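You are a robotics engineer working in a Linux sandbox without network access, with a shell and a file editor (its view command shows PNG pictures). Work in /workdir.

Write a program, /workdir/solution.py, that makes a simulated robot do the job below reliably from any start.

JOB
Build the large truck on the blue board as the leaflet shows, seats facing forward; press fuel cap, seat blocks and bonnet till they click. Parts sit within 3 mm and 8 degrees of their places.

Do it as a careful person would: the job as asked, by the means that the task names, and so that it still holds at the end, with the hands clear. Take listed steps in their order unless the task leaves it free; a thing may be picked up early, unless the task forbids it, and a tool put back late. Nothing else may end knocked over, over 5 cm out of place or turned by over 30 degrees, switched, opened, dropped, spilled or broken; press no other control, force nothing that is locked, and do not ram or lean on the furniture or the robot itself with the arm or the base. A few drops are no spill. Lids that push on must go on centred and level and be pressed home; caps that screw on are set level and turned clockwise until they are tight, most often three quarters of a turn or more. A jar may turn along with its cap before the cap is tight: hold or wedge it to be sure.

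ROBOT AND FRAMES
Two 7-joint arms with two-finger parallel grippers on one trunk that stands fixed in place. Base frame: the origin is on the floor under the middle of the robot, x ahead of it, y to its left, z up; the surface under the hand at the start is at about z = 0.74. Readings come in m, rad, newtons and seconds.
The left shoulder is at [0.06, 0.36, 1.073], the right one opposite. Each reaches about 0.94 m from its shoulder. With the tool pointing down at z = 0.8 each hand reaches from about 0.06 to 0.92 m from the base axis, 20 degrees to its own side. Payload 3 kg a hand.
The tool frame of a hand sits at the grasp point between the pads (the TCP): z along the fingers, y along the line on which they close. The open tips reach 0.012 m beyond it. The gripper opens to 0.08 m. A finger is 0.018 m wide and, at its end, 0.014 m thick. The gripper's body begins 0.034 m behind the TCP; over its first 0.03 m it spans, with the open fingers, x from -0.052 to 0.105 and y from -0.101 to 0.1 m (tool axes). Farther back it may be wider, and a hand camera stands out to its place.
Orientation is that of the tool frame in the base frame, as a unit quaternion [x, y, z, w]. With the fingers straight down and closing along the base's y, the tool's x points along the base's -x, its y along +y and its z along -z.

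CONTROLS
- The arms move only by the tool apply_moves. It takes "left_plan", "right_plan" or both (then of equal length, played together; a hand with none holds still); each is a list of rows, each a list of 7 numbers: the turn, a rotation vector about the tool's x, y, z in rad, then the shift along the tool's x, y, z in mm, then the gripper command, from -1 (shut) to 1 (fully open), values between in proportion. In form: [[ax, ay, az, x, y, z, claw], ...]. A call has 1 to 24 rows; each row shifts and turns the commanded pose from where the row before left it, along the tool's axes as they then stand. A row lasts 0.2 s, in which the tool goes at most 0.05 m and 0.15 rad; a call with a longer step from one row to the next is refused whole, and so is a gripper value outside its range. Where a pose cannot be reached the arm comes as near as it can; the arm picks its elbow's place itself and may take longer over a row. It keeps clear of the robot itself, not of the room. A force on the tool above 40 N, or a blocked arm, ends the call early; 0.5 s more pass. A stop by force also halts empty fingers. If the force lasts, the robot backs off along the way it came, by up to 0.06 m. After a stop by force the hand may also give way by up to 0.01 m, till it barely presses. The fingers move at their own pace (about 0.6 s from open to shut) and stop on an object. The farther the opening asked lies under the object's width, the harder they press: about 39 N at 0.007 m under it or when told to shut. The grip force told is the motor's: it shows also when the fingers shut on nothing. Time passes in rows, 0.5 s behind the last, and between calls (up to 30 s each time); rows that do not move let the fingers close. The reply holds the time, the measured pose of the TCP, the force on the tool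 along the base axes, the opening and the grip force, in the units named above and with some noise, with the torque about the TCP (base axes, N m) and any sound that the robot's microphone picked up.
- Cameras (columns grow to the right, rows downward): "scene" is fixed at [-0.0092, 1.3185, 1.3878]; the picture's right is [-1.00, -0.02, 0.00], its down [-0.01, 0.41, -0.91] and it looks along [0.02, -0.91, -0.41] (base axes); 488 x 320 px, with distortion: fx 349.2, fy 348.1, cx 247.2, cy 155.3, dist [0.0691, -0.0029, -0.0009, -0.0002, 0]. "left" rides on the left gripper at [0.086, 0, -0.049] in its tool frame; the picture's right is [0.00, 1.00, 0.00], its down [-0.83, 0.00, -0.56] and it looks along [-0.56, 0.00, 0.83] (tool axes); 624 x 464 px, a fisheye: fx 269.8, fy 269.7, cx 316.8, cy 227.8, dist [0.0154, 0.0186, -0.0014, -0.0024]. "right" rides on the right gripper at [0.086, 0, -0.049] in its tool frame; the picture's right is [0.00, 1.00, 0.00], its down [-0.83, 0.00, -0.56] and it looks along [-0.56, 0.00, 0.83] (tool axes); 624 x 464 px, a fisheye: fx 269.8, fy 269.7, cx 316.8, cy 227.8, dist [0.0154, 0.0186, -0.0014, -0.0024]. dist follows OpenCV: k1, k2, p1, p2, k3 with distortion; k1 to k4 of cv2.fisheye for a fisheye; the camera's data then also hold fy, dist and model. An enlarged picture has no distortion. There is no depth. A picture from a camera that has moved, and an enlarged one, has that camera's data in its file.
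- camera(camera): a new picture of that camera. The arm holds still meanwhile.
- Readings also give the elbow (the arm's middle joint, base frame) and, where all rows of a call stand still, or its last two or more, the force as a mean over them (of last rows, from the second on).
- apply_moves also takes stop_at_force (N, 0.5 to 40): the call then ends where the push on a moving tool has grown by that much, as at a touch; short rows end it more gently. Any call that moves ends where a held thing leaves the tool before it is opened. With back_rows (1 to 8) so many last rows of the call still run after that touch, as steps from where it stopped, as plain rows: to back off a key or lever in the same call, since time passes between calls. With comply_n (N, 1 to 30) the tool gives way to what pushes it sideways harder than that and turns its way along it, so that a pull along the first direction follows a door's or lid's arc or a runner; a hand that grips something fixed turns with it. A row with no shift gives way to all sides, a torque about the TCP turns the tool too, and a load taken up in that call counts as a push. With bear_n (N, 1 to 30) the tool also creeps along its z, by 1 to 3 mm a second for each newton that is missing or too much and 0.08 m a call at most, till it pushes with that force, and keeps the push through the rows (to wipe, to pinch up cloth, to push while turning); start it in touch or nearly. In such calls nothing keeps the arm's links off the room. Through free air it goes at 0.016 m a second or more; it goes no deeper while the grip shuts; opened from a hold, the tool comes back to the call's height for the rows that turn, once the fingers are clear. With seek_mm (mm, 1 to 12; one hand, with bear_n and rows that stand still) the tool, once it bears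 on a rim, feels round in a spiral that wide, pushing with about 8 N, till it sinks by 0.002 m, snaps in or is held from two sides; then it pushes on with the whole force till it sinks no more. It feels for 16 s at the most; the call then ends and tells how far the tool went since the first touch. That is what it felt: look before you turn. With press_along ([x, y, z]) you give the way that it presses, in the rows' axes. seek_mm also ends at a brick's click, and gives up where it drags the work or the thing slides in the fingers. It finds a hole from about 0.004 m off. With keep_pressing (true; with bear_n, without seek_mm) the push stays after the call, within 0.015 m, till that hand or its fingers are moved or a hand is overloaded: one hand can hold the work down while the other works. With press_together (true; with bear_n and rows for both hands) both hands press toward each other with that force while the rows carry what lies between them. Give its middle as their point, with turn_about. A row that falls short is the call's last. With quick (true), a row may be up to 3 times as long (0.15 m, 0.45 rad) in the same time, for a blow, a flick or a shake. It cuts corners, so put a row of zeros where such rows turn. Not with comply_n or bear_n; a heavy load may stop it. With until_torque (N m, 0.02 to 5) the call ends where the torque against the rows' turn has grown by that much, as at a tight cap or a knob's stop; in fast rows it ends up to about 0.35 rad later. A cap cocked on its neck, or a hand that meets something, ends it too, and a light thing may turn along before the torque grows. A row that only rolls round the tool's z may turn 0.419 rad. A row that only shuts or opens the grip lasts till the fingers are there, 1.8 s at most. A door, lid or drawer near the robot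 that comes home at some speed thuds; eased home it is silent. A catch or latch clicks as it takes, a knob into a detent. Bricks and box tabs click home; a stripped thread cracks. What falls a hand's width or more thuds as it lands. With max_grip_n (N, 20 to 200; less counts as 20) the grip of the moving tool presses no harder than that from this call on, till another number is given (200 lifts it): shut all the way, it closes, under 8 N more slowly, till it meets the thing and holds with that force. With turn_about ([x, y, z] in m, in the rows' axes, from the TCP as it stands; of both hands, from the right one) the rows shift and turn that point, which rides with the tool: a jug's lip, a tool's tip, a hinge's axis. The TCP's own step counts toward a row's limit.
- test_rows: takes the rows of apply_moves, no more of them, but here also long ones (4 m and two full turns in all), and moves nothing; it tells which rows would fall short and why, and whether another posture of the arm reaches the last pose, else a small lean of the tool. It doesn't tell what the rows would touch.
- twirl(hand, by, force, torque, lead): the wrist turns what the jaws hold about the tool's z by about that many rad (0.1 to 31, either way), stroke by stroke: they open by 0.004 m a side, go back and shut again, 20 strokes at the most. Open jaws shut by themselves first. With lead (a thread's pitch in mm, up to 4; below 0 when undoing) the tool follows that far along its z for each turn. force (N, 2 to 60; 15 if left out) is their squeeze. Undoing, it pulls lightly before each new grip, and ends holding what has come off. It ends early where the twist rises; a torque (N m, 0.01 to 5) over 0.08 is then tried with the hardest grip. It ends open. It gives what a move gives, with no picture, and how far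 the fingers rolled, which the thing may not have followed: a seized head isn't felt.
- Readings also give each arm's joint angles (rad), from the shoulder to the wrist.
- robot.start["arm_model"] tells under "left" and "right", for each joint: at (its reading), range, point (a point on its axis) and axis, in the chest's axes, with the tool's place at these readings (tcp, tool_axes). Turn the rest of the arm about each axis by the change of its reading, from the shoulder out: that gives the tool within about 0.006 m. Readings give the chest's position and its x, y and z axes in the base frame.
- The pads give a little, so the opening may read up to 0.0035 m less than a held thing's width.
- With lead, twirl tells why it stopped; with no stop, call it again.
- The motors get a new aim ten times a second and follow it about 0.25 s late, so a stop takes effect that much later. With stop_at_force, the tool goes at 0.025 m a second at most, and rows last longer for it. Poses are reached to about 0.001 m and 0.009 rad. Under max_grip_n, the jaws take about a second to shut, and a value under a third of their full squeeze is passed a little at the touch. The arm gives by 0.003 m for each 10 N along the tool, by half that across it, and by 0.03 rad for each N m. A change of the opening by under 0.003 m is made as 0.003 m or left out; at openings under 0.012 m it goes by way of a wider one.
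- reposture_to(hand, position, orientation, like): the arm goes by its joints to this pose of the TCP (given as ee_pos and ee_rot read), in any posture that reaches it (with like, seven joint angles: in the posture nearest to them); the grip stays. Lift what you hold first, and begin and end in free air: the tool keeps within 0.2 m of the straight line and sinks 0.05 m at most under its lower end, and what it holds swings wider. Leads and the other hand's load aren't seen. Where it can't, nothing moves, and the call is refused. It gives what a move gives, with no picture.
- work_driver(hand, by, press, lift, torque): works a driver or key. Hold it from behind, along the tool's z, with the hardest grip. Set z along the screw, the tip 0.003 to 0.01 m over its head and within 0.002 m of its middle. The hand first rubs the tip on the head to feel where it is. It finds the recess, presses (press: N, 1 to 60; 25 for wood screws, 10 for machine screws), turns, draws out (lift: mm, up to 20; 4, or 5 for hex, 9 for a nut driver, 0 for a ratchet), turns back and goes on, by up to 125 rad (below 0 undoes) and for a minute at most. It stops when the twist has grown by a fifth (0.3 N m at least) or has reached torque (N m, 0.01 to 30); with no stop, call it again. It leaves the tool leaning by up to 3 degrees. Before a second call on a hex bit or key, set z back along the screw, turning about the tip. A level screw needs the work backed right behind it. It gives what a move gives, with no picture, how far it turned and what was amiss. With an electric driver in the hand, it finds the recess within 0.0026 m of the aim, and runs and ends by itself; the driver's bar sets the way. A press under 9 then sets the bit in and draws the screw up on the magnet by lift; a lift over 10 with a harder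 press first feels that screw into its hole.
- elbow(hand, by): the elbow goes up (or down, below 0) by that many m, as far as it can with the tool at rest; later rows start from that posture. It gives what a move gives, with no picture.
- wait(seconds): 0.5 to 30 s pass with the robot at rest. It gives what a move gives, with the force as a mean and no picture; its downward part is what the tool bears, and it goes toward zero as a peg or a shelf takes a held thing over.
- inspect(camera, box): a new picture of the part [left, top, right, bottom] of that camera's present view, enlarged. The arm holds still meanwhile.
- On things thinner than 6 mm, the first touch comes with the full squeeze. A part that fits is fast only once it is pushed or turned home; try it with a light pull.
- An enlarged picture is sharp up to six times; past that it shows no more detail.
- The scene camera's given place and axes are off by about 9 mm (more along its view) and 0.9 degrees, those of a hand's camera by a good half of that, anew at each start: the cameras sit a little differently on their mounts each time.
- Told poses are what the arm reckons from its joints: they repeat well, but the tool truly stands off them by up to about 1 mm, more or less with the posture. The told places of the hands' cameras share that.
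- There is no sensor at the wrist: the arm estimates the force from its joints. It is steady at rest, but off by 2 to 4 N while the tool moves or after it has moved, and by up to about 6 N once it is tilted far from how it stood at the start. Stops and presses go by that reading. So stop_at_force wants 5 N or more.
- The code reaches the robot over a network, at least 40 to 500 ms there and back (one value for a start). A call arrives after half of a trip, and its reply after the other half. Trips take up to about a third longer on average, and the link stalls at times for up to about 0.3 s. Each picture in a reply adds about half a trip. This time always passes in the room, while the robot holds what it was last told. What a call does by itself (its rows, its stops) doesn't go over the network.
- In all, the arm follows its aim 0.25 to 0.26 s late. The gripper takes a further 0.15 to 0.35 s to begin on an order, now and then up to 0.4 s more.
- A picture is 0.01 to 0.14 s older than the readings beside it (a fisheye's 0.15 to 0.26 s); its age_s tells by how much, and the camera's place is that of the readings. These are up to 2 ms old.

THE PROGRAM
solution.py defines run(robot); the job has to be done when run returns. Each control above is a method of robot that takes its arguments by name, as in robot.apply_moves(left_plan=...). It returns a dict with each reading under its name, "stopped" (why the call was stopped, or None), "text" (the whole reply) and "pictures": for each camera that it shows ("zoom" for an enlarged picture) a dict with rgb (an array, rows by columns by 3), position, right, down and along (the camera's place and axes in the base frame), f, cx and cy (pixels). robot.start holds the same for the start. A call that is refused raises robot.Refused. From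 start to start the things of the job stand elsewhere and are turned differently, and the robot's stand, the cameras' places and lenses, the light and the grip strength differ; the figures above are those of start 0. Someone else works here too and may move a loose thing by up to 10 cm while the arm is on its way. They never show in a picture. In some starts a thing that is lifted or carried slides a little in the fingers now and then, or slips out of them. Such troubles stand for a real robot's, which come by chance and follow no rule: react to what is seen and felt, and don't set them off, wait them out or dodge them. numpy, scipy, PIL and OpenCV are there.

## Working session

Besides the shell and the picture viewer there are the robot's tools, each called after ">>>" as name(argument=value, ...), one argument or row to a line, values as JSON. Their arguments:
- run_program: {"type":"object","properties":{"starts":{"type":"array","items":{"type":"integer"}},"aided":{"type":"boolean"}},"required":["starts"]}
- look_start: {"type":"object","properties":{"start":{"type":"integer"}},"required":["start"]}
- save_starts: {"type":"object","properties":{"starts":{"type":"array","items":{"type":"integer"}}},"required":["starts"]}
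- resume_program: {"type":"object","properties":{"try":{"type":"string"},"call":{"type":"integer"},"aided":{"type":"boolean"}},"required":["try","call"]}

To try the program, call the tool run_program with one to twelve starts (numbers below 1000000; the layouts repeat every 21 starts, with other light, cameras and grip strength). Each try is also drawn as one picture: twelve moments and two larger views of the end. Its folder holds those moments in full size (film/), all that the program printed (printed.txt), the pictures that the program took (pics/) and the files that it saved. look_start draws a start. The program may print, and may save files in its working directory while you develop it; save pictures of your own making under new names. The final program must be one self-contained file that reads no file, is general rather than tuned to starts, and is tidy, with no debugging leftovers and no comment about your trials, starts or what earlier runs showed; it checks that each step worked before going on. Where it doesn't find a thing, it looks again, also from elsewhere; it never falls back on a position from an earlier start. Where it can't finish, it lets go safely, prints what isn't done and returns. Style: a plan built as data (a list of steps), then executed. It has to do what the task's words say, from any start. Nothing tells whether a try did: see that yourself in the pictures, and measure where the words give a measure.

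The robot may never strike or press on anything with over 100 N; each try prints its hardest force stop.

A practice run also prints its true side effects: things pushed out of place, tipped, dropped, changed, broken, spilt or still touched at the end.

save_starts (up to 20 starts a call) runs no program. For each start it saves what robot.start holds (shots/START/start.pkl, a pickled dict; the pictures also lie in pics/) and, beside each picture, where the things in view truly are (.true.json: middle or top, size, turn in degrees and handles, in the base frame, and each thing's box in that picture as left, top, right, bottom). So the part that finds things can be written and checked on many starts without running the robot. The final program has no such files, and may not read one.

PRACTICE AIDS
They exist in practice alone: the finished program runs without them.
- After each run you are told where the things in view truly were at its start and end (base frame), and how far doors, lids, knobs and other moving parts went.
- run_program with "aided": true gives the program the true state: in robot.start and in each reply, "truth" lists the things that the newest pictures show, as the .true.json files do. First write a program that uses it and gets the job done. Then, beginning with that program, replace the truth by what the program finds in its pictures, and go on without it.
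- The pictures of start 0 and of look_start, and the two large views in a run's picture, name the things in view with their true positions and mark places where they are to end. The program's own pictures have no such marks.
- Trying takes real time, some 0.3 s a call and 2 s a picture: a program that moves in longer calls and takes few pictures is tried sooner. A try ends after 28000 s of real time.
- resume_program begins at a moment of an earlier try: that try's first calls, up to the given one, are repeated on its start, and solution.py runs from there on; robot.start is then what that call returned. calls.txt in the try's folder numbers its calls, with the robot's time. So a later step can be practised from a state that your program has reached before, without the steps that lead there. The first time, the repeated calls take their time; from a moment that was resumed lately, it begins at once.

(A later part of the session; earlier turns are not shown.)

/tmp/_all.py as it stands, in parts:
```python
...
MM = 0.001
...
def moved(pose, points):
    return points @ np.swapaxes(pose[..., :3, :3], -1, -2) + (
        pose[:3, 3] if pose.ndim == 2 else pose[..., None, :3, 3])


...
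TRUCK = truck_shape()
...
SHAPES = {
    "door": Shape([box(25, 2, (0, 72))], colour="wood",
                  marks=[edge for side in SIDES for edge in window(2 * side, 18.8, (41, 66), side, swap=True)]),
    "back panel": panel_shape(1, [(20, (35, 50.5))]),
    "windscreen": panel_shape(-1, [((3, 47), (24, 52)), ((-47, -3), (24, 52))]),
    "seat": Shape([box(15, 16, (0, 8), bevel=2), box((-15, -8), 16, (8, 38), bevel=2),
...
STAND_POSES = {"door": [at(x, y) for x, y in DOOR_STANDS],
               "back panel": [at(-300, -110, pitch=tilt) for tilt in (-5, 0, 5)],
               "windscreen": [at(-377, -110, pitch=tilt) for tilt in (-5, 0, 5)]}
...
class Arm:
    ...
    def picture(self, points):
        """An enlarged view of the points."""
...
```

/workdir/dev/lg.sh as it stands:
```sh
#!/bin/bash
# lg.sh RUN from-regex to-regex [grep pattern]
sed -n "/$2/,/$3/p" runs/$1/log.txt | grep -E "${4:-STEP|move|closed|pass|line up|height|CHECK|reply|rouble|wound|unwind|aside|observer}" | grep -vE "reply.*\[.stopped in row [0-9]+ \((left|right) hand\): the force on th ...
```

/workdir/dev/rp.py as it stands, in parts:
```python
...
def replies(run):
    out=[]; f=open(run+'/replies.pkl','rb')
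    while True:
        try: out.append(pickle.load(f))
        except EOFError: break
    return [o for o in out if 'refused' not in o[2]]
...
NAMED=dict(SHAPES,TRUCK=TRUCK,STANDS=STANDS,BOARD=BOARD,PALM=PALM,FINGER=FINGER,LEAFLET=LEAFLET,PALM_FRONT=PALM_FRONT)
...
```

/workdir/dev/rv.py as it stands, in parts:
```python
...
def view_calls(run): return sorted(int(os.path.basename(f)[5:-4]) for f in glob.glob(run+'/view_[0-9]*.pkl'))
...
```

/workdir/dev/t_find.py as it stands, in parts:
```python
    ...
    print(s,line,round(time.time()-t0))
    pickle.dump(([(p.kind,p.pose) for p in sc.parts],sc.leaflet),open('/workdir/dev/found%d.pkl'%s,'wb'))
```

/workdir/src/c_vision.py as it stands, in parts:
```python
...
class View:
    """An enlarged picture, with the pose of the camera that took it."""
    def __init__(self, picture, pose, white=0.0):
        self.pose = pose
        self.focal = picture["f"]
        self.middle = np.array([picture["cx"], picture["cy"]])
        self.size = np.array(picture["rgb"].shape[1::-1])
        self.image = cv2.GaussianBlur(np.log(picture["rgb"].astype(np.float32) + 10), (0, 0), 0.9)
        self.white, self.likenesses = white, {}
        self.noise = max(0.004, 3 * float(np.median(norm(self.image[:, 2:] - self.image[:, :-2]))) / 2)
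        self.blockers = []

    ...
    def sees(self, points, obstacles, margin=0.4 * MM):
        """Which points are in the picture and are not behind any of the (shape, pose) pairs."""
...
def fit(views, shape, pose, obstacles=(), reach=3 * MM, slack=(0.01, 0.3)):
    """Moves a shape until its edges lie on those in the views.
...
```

View /workdir/runs/019_start0/film.png

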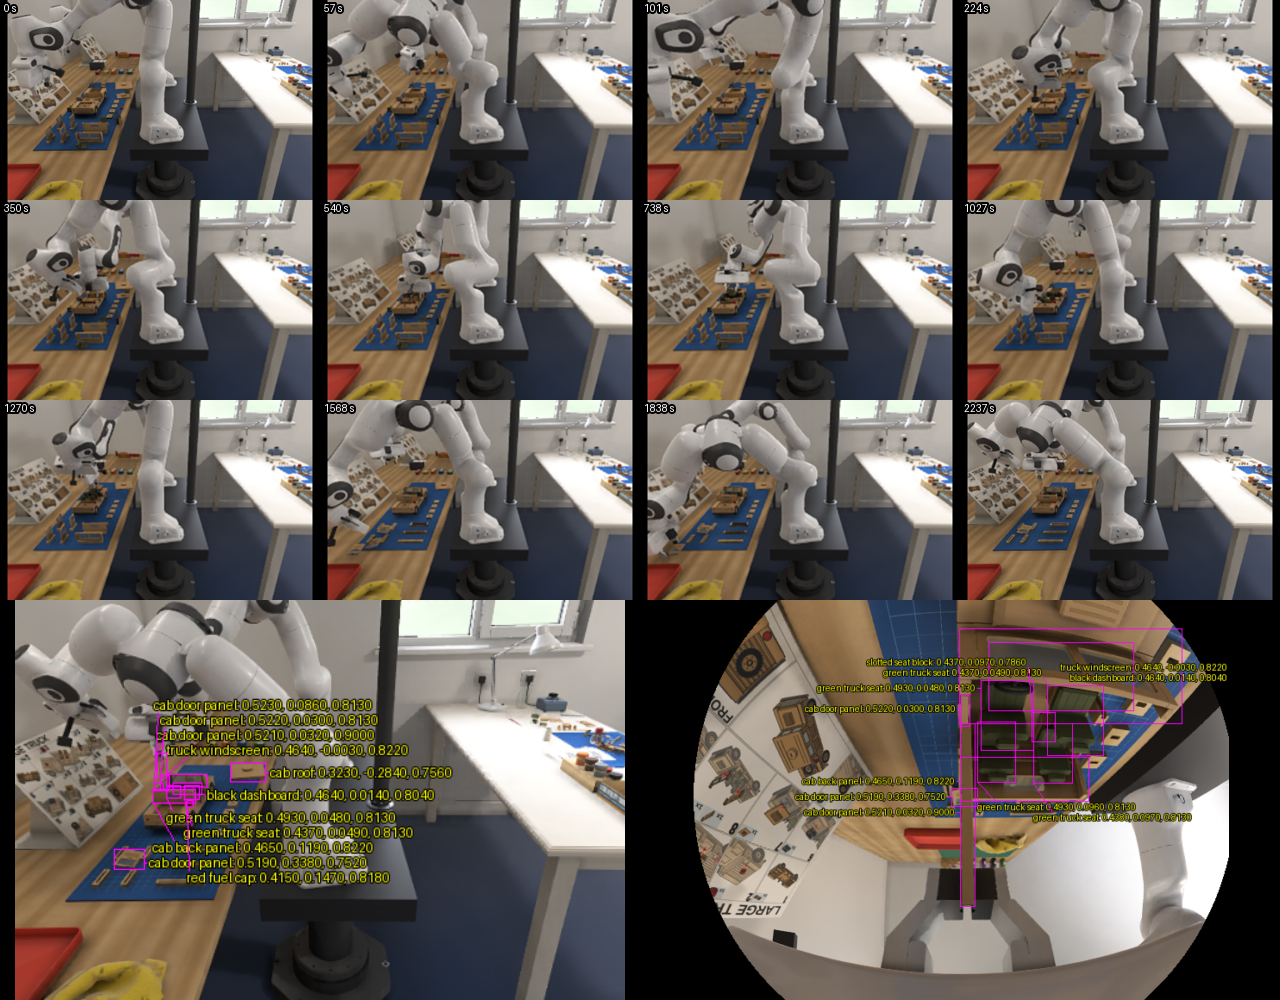

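```bash
cd /workdir && export OMP_NUM_THREADS=1 OPENBLAS_NUM_THREADS=1; W=130 dev/lg.sh 019_start0 "STEP 14 " "\[765 " "refit|joint|identify|move|closed|STEP" | head -40; python3 dev/rv.py 019_start0 686 688 691 719 721 729
```

```text
[684] === STEP 14 door
[687] refit door 0.4 [-0.2 -6.4 1.9 -166.2 -34.2 -37.7 ]
[689] refit door 0.4 [1.2 1.2 1.0 14.0 14.4 26.47]
[689] joint 0.3 [0.3 1.2 1.5 -9.6 17.0 -10.62] [-240.7 20.2 4.7 -3.1 -9.4 1.23]
[689] move 0.7 [('left', 4, ([0., -0., 59., 0., 0., 180.]))]
[695] refit door 0.6 [-0.0 -2.5 3.4 -65.6 21.0 44.89]
[695] joint 0.3 [-0.0 0.0 0.7 -1.4 13.9 19.89] [-240.7 20.2 5.5 -1.8 -9.5 0.43]
[697] closed 4.0 4.0 [0.4 -0 -0.0 -0 -2.6 -0 ] 19.9
[717] === STEP 15 door
[719] refit door 0.1 [1.8 2.3 0.8 80.1 -16.0 75.07]
[727] identify door False 0.0 [-247.4 77.3 0.6 -0.0 0.7 -10.26]
[727] identify door True 0.6 [-389.7 117.1 2.2 -86.9 0.1 90.2 ]
[729] refit door 0.0 [1.4 -1.5 0.2 -24.7 -16.8 3.7 ]
[737] identify door False 0.0 [-354.3 80.7 -2.3 -0.1 1.7 -4.29]
[737] identify door True 0.7 [-353.2 49.4 7.9 -93.8 -11.0 90.76]
[739] refit door 0.1 [-1.0 0.1 -0.2 13.1 1.3 -51.45]
[747] identify door False 0.1 [-244.7 24.5 -0.6 0.3 2.5 4.81]
[747] identify door True 0.3 [-210.8 206.0 26.7 96.4 72.2 96.75]
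[749] refit door 0.1 [-0.3 -3.2 0.2 -44.1 -16.5 -32.96]
[757] identify door False 0.1 [-354.5 83.2 0.4 3.3 -2.4 -2.72]
[757] identify door True 0.3 [-160.6 207.2 22.5 89.3 76.9 91.06]
[759] refit door 0.6 [-0.3 -0.2 -0.5 0.2 5.7 -3.06]
[761] refit door 0.7 [0.4 0.2 0.1 1.0 -2.8 0.02]
[761] joint 0.7 [0.4 0.3 0.2 1.7 -1.6 1.34] [-353.2 49.4 7.7 -93.8 -11.2 90.66]
[761] move 10.1 [('left', 72, ([10., 8., 36., 165., 0., -90.])), ('right', 4, ([-19., 0., 77., -180., 30., -180.]))]
[764] refit door 0.7 [-0.1 0.4 -0.0 3.8 4.6 -6.31]
[764] joint 0.6 [0.0 0.2 0.0 1.2 0.7 -0.64] [-353.5 49.5 7.7 -93.9 -11.3 90.59]
[766] closed 71.3 72.0 [0.0 -0 0.1 -0 0.4 -0 ] 18.9
[776] closed 3.3 4.0 [0.8 0 -0.4 0 -1.5 0 ] 20.7
[811] refit door 0.0 [1.7 -3.3 0.2 -16.8 -52.4 -94.18]
[819] identify door False 0.0 [-245.1 21.9 0.0 -2.8 0.0 4.22]
[819] identify door True 0.1 [137.3 198.8 24.0 116.4 65.7 -65.1 ]
[846] identify door False 0.1 [-358.6 90.5 1.2 -0.2 2.4 5.09]
[876] identify door False 0.1 [-245.7 85.3 1.5 0.2 0.2 0.81]
[876] identify door True 0.2 [75.6 210.1 23.4 43.2 86.6 45.54]
[878] refit door 0.7 [0.4 -0.6 -0.5 0.8 1.2 -2.66]
[880] refit door 0.7 [-0.5 0.3 0.0 -6.8 10.2 4.33]
[880] joint 0.7 [-0.3 0.5 0.3 2.5 4.4 0.69] [-389.6 117.2 2.0 -87.0 -0.1 89.99]
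[880] move 8.3 [('left', 72, ([-23., 10., 36., -165., 0., -90.])), ('right', 4, ([3., 0., 73., -0., 30., 180.]))]
[883] refit door 0.5 [0.3 -0.2 0.1 1.6 -3.8 2.61]
```

View /tmp/a.png

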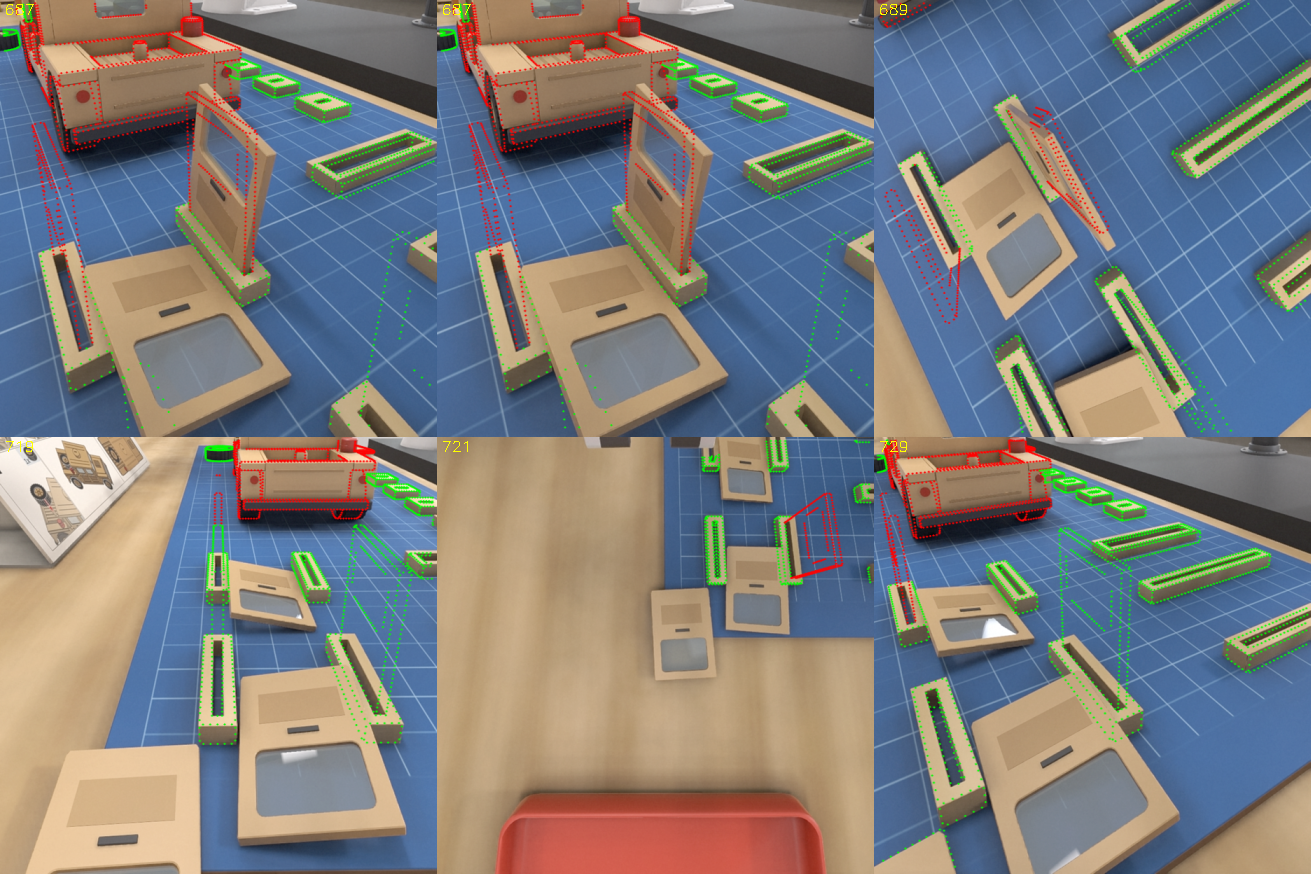

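```bash
cd /workdir && export OMP_NUM_THREADS=1 OPENBLAS_NUM_THREADS=1; cat > /tmp/q.py <<'E'
import sys; sys.path.insert(0,'/workdir/dev')
from rv import *
run='runs/019_start0'; R=replies(run); C=view_calls(run); out=[]
for c in C:
    if c>690: break
    d=pickle.load(open(f'{run}/view_{c}.pkl','rb')); site=d['state']['site']
    p=picture(R[c][2]); v=View(p,d['pose'],d['white']); v.blockers=[(NAMED[n],q) for n,q in d['blockers']]
    s=[]
    for pose in STAND_POSES['door']:
        P=site@pose
        if v.sees(moved(P,SHAPES['door'].corners[1::2]),[]).mean()>0.7:
            f=fit([v],SHAPES['door'],P,[(TRUCK,d['state']['truck'])],2*MM,(0.001,0.02)); s.append('%.1f'%f.score)
    if s: out.append('%d:%s'%(c,','.join(s)))
print(' '.join(out))
print([(i,r['heard']) for i,(n,k,r) in enumerate(R) if r.get('heard') not in (None,'snap')])
E
python3 /tmp/q.py; W=200 dev/lg.sh 019_start0 "STEP 4 " "STEP 5 " "refit|joint|identify|move|closed|STEP|aside|put" | head -14
```

```text
28:0.5,0.6 30:0.6,0.6,0.5,0.5 76:0.5 79:0.5 309:0.5,0.5,0.5,0.4 393:0.5 407:0.3 463:0.4,0.2,0.5 472:0.5,0.5,0.5,0.3 523:0.6 524:0.5,0.5,0.2 569:0.5 642:0.3,0.4,0.5 645:0.3,0.4,0.5 651:0.4,0.4 682:0.3,0.1 687:0.2,0.1 689:0.3,0.1
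[]
[192] === STEP 4 seat block
[194] refit seat block 0.6 [0.0 -0.4 -0.1 2.3 -1.6 3.5 ]
[196] refit seat block 0.7 [-0.1 0.5 0.0 12.4 2.3 -2.8 ]
[196] joint 0.6 [-0.0 0.4 0.1 5.6 0.9 -1.42] [-4.5 115.7 -0.0 135.7 0.3 -0.12]
[196] aside seat block left 28.0 9.0 [-0 -11 18 104 -29 -179.]
[201] refit seat block 0.6 [0.6 -0.3 -0.4 -12.2 -53.5 -1.68]
[201] joint 0.6 [-0.0 -0.0 -0.0 0.6 -1.5 -0.76] [-4.4 115.6 -0.1 135.7 0.2 -0.16]
[203] closed 27.7 28.0 [-0.7 -0 -0.1 -0 -2.2 0 ] 18.9
[204] put down seat block [320.0 -29.9 0.1 -164.3 0.4 -0.22]
[219] refit seat block 0.1 [-0 -2.1 0.2 -165.9 -143.4 84.76]
[227] identify seat block False 0.6 [325.2 -32.2 0.0 -149.5 -0.2 0.77]
[229] refit seat block 0.6 [0.5 -0.4 0.3 12.3 -7.7 -3.27]
[231] refit seat block 0.6 [0.1 0.3 0.5 -30.2 -26.2 7.39]
[231] joint 0.6 [-0.3 0.4 -0.4 -6.1 -1.9 2.28] [325.1 -32 -0.0 -149.6 -0.2 0.11]
```

```bash
cd /workdir && export OMP_NUM_THREADS=1 OPENBLAS_NUM_THREADS=1; python3 dev/rp.py runs/019_start0 650 684 -j | sed -E 's/(left|right) joints allow.*//; s/stopped in row.*changed.*//' | cut -c1-150; python3 dev/rv.py 019_start0 -n 645 651 655 657 682
```

```text
650 apply_m l t1347.2 n3 p[487.4 123.6 872.3] lean29.0 yaw-1.2 F[-4. -1. -1.] o13.9 q[0.09 0.4  0.36 2.08 0.07 1.15 0.39]  
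651 inspect r
652 inspect l
653 apply_m l t1350.1 n1 p[487.  123.4 882.4] lean29.0 yaw-1.2 F[-3. -1. -2.] o13.9 q[0.09 0.38 0.37 2.08 0.08 1.17 0.39]  
654 apply_m l t1356.0 n24 p[422.1 449.2 890.5] lean34.9 yaw179.9 F[-3. -0. -3.] o13.9 q[-0.56  0.15  0.36  2.38 -0.16  1.23 -3.22]  
655 apply_m l t1356.8 n1 p[422.  449.  890.7] lean34.9 yaw180.0 F[-3. -0. -3.] o13.9 q[-0.56  0.15  0.36  2.38 -0.16  1.23 -3.22]  
656 inspect l
657 apply_m l t1362.9 n24 p[417.7 397.7 886.8] lean20.9 yaw-7.5 F[-2. -3. -2.] o13.9 q[-0.39 -0.03  0.3   2.6  -0.04  0.93 -0.19]  
658 apply_m l t1363.8 n2 p[417.8 395.9 887.3] lean20.1 yaw0.0 F[-3. -1. -1.] o13.9 q[-0.39 -0.04  0.3   2.61 -0.03  0.92 -0.06]  
659 inspect l
660 apply_m l t1367.8 n1 p[417.7 395.9 887.2] lean20.1 yaw0.0 F[-3. -1. -1.] o13.9 q[-0.39 -0.04  0.3   2.61 -0.03  0.92 -0.07]  
661 apply_m l t1369.3 n4 p[375.2 453.7 855.5] lean31.9 yaw-3.0 F[-3. -1. -2.] o13.9 q[-0.49  0.1   0.19  2.56  0.    1.04 -0.35]  
662 apply_m l t1370.5 n3 p[375.5 452.9 838.5] lean31.8 yaw-3.5 F[-2. -0. -2.] o13.9 q[-0.49  0.14  0.19  2.56 -0.02  0.99 -0.34]  
663 apply_m l t1371.5 n2 p[375.6 453.7 830.7] lean31.8 yaw-3.0 F[-2. -1. -2.] o13.9 q[-0.57  0.17  0.27  2.56 -0.03  0.97 -0.32] stop_at_force=8.0 
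664 inspect l
665 apply_m l t1374.2 n8 p[358.7 446.8 800. ] lean31.8 yaw-3.0 F[-2.  0. -1.] o13.9 q[-0.56  0.23  0.26  2.61 -0.06  0.86 -0.3 ] stop_at_force=10 
666 apply_m l t1376.5 n2 p[358.7 446.6 800.3] lean31.7 yaw-2.9 F[-2. -4. -0.] o4.3 q[-0.56  0.23  0.25  2.61 -0.06  0.86 -0.29] max_grip_n=20 
667 apply_m l t1377.7 n3 p[357.8 446.1 824. ] lean31.8 yaw-3.2 F[ -1.  -4. -15.] o4.6 q[-0.56  0.15  0.26  2.62 -0.03  0.93 -0.32]  
668 apply_m r t1383.6 n21 p[ 418.4 -701.3 1065.8] lean0.3 yaw-30.3 F[-0. -0. -1.] o44.2 q[-0.36 -0.16 -0.39  2.25 -0.07  1.04 -0.18]  
669 apply_m l t1387.9 n17 p[467.3  -8.1 924.8] lean29.8 yaw-0.6 F[-0. -2. -2.] o4.0 q[0.07 0.5  0.64 1.86 0.03 1.28 0.68]  
670 apply_m l t1389.3 n4 p[467.5  -7.2 900. ] lean29.8 yaw-0.6 F[-1. -1. -0.] o4.0 q[0.08 0.55 0.62 1.87 0.01 1.23 0.68]  
671 apply_m l t1390.7 n4 p[468.3  -7.4 881. ] lean30.3 yaw-0.6 F[-2. -0. -0.] o4.0 q[0.09 0.58 0.61 1.87 0.01 1.2  0.67] stop_at_force=8.0 
672 apply_m r t1396.0 n21 p[ 466.  -198.7  994.2] lean34.8 yaw90.0 F[-1.  3.  1.] o44.2 q[ 0.52 -0.26 -0.29  2.62  0.78  0.78 -1.92]  
673 inspect r
674 inspect l
675 apply_m l t1399.2 n3 p[467.2  -9.1 872.5] lean30.3 yaw-0.6 F[-1. -2. -0.] o4.0 q[ 0.1   0.6   0.6   1.87 -0.    1.19  0.68] stop_at_force=8.0 
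676 inspect r
677 inspect l
678 apply_m l t1406.1 n21 p[467.4  -7.9 849. ] lean30.9 yaw-1.1 F[-2. -2.  0.] o4.0 q[ 0.11  0.64  0.58  1.86 -0.02  1.16  0.66] stop_at_force=6 
679 apply_m l t1407.3 n1 p[467.4  -7.9 849.1] lean30.9 yaw-1.1 F[-2. -2.  0.] o13.9 q[ 0.11  0.64  0.58  1.86 -0.02  1.16  0.66]  
680 apply_m l t1408.5 n3 p[475.3  -8.4 862.1] lean30.9 yaw-1.2 F[-3. -1. -2.] o13.9 q[ 0.11  0.64  0.58  1.83 -0.01  1.19  0.66] stop_at_force=15 
681 apply_m l t1409.7 n3 p[485.2  -8.  878.7] lean30.9 yaw-1.1 F[-3. -1. -3.] o13.9 q[ 0.11  0.63  0.58  1.8  -0.01  1.24  0.66]  
682 inspect r
683 inspect l
684 apply_m l t1412.9 n1 p[485.3  -8.3 884.2] lean30.7 yaw-1.2 F[-3. -0. -4.] o13.9 q[ 0.11  0.62  0.58  1.8  -0.    1.25  0.66]  
```

View /tmp/a.png

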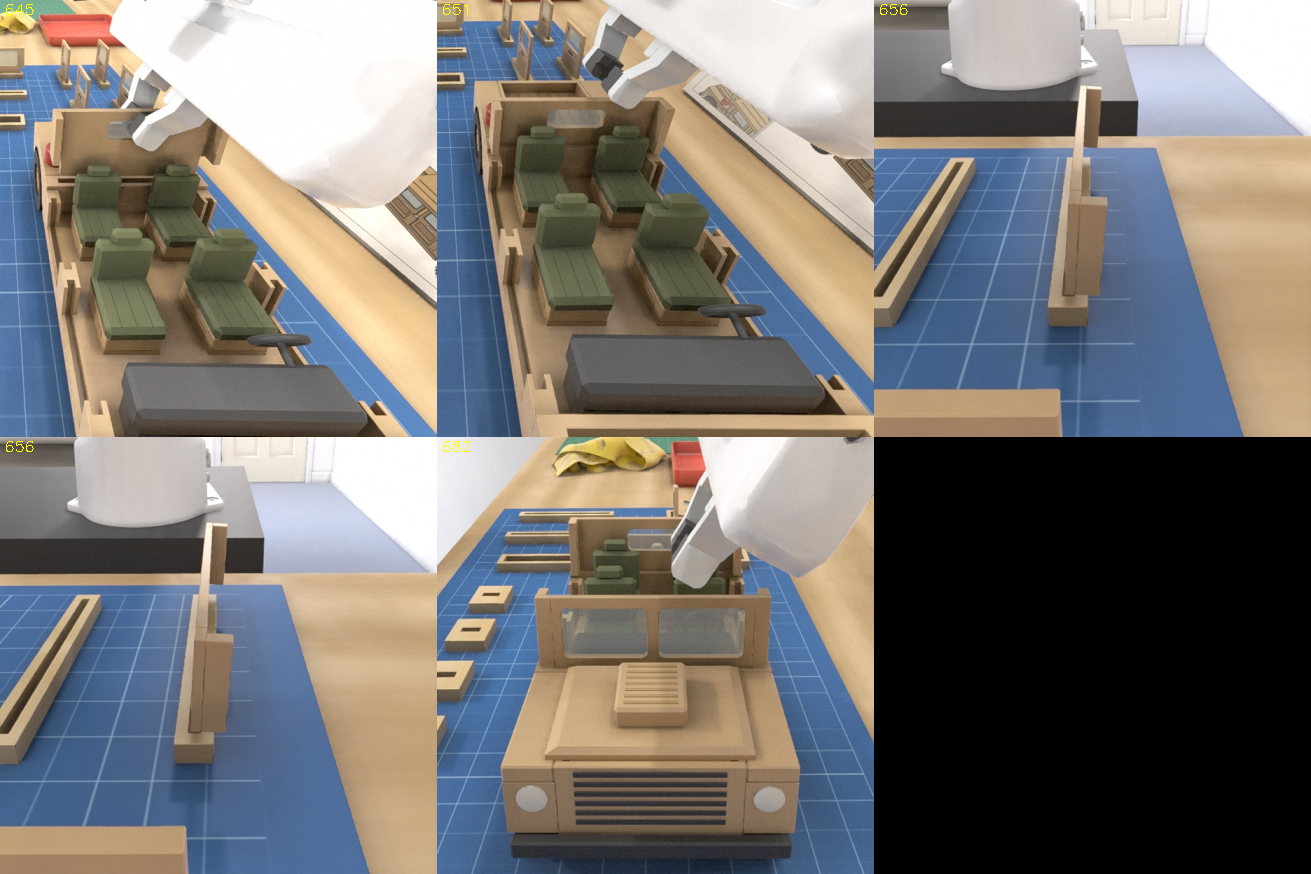

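```bash
cd /workdir && wc -l src/*.py && ls runs dev
```

```text
   259 src/a_geometry.py
   118 src/b_models.py
   261 src/c_vision.py
   258 src/d_arms.py
   265 src/e_scene.py
    99 src/f_setup.py
   232 src/g_search.py
   226 src/h_grasps.py
   313 src/i_skills.py
   120 src/j_plan.py
  2151 total
dev:
base.py
build.py
cal0.py
cal1.py
cal2.py
drift.py
ed.py
found0.pkl
found1.pkl
found2.pkl
found3.pkl
found4.pkl
found5.pkl
found6.pkl
found7.pkl
found8.pkl
found9.pkl
lg.sh
lib.py
m0.py
m1.py
main_exp.py
main_survey.py
mv.py
ortho.py
poses.pkl
rec.py
rp.py
rv.py
sheet.py
st.sh
sv.py
t_find.py
t_loc.py
t_plan.py
tri.py
tri2.py
tri3.py
v.py
x0.npy
x1.npy
x1l.npy

runs:
002_start1
003_start0
004_start0
005_start1
005_start2
005_start3
005_start5
005_start6
005_start7
005_start8
006_start0
007_start0
008_start0
009_start0
010_start0
010_start1
011_start2
011_start3
011_start4
011_start5
011_start6
011_start7
011_start8
011_start9
012_start1
013_start1
014_start0
014_start1
015_start0
016_start0
017_start0
018_start0
019_start0
019_start1
```

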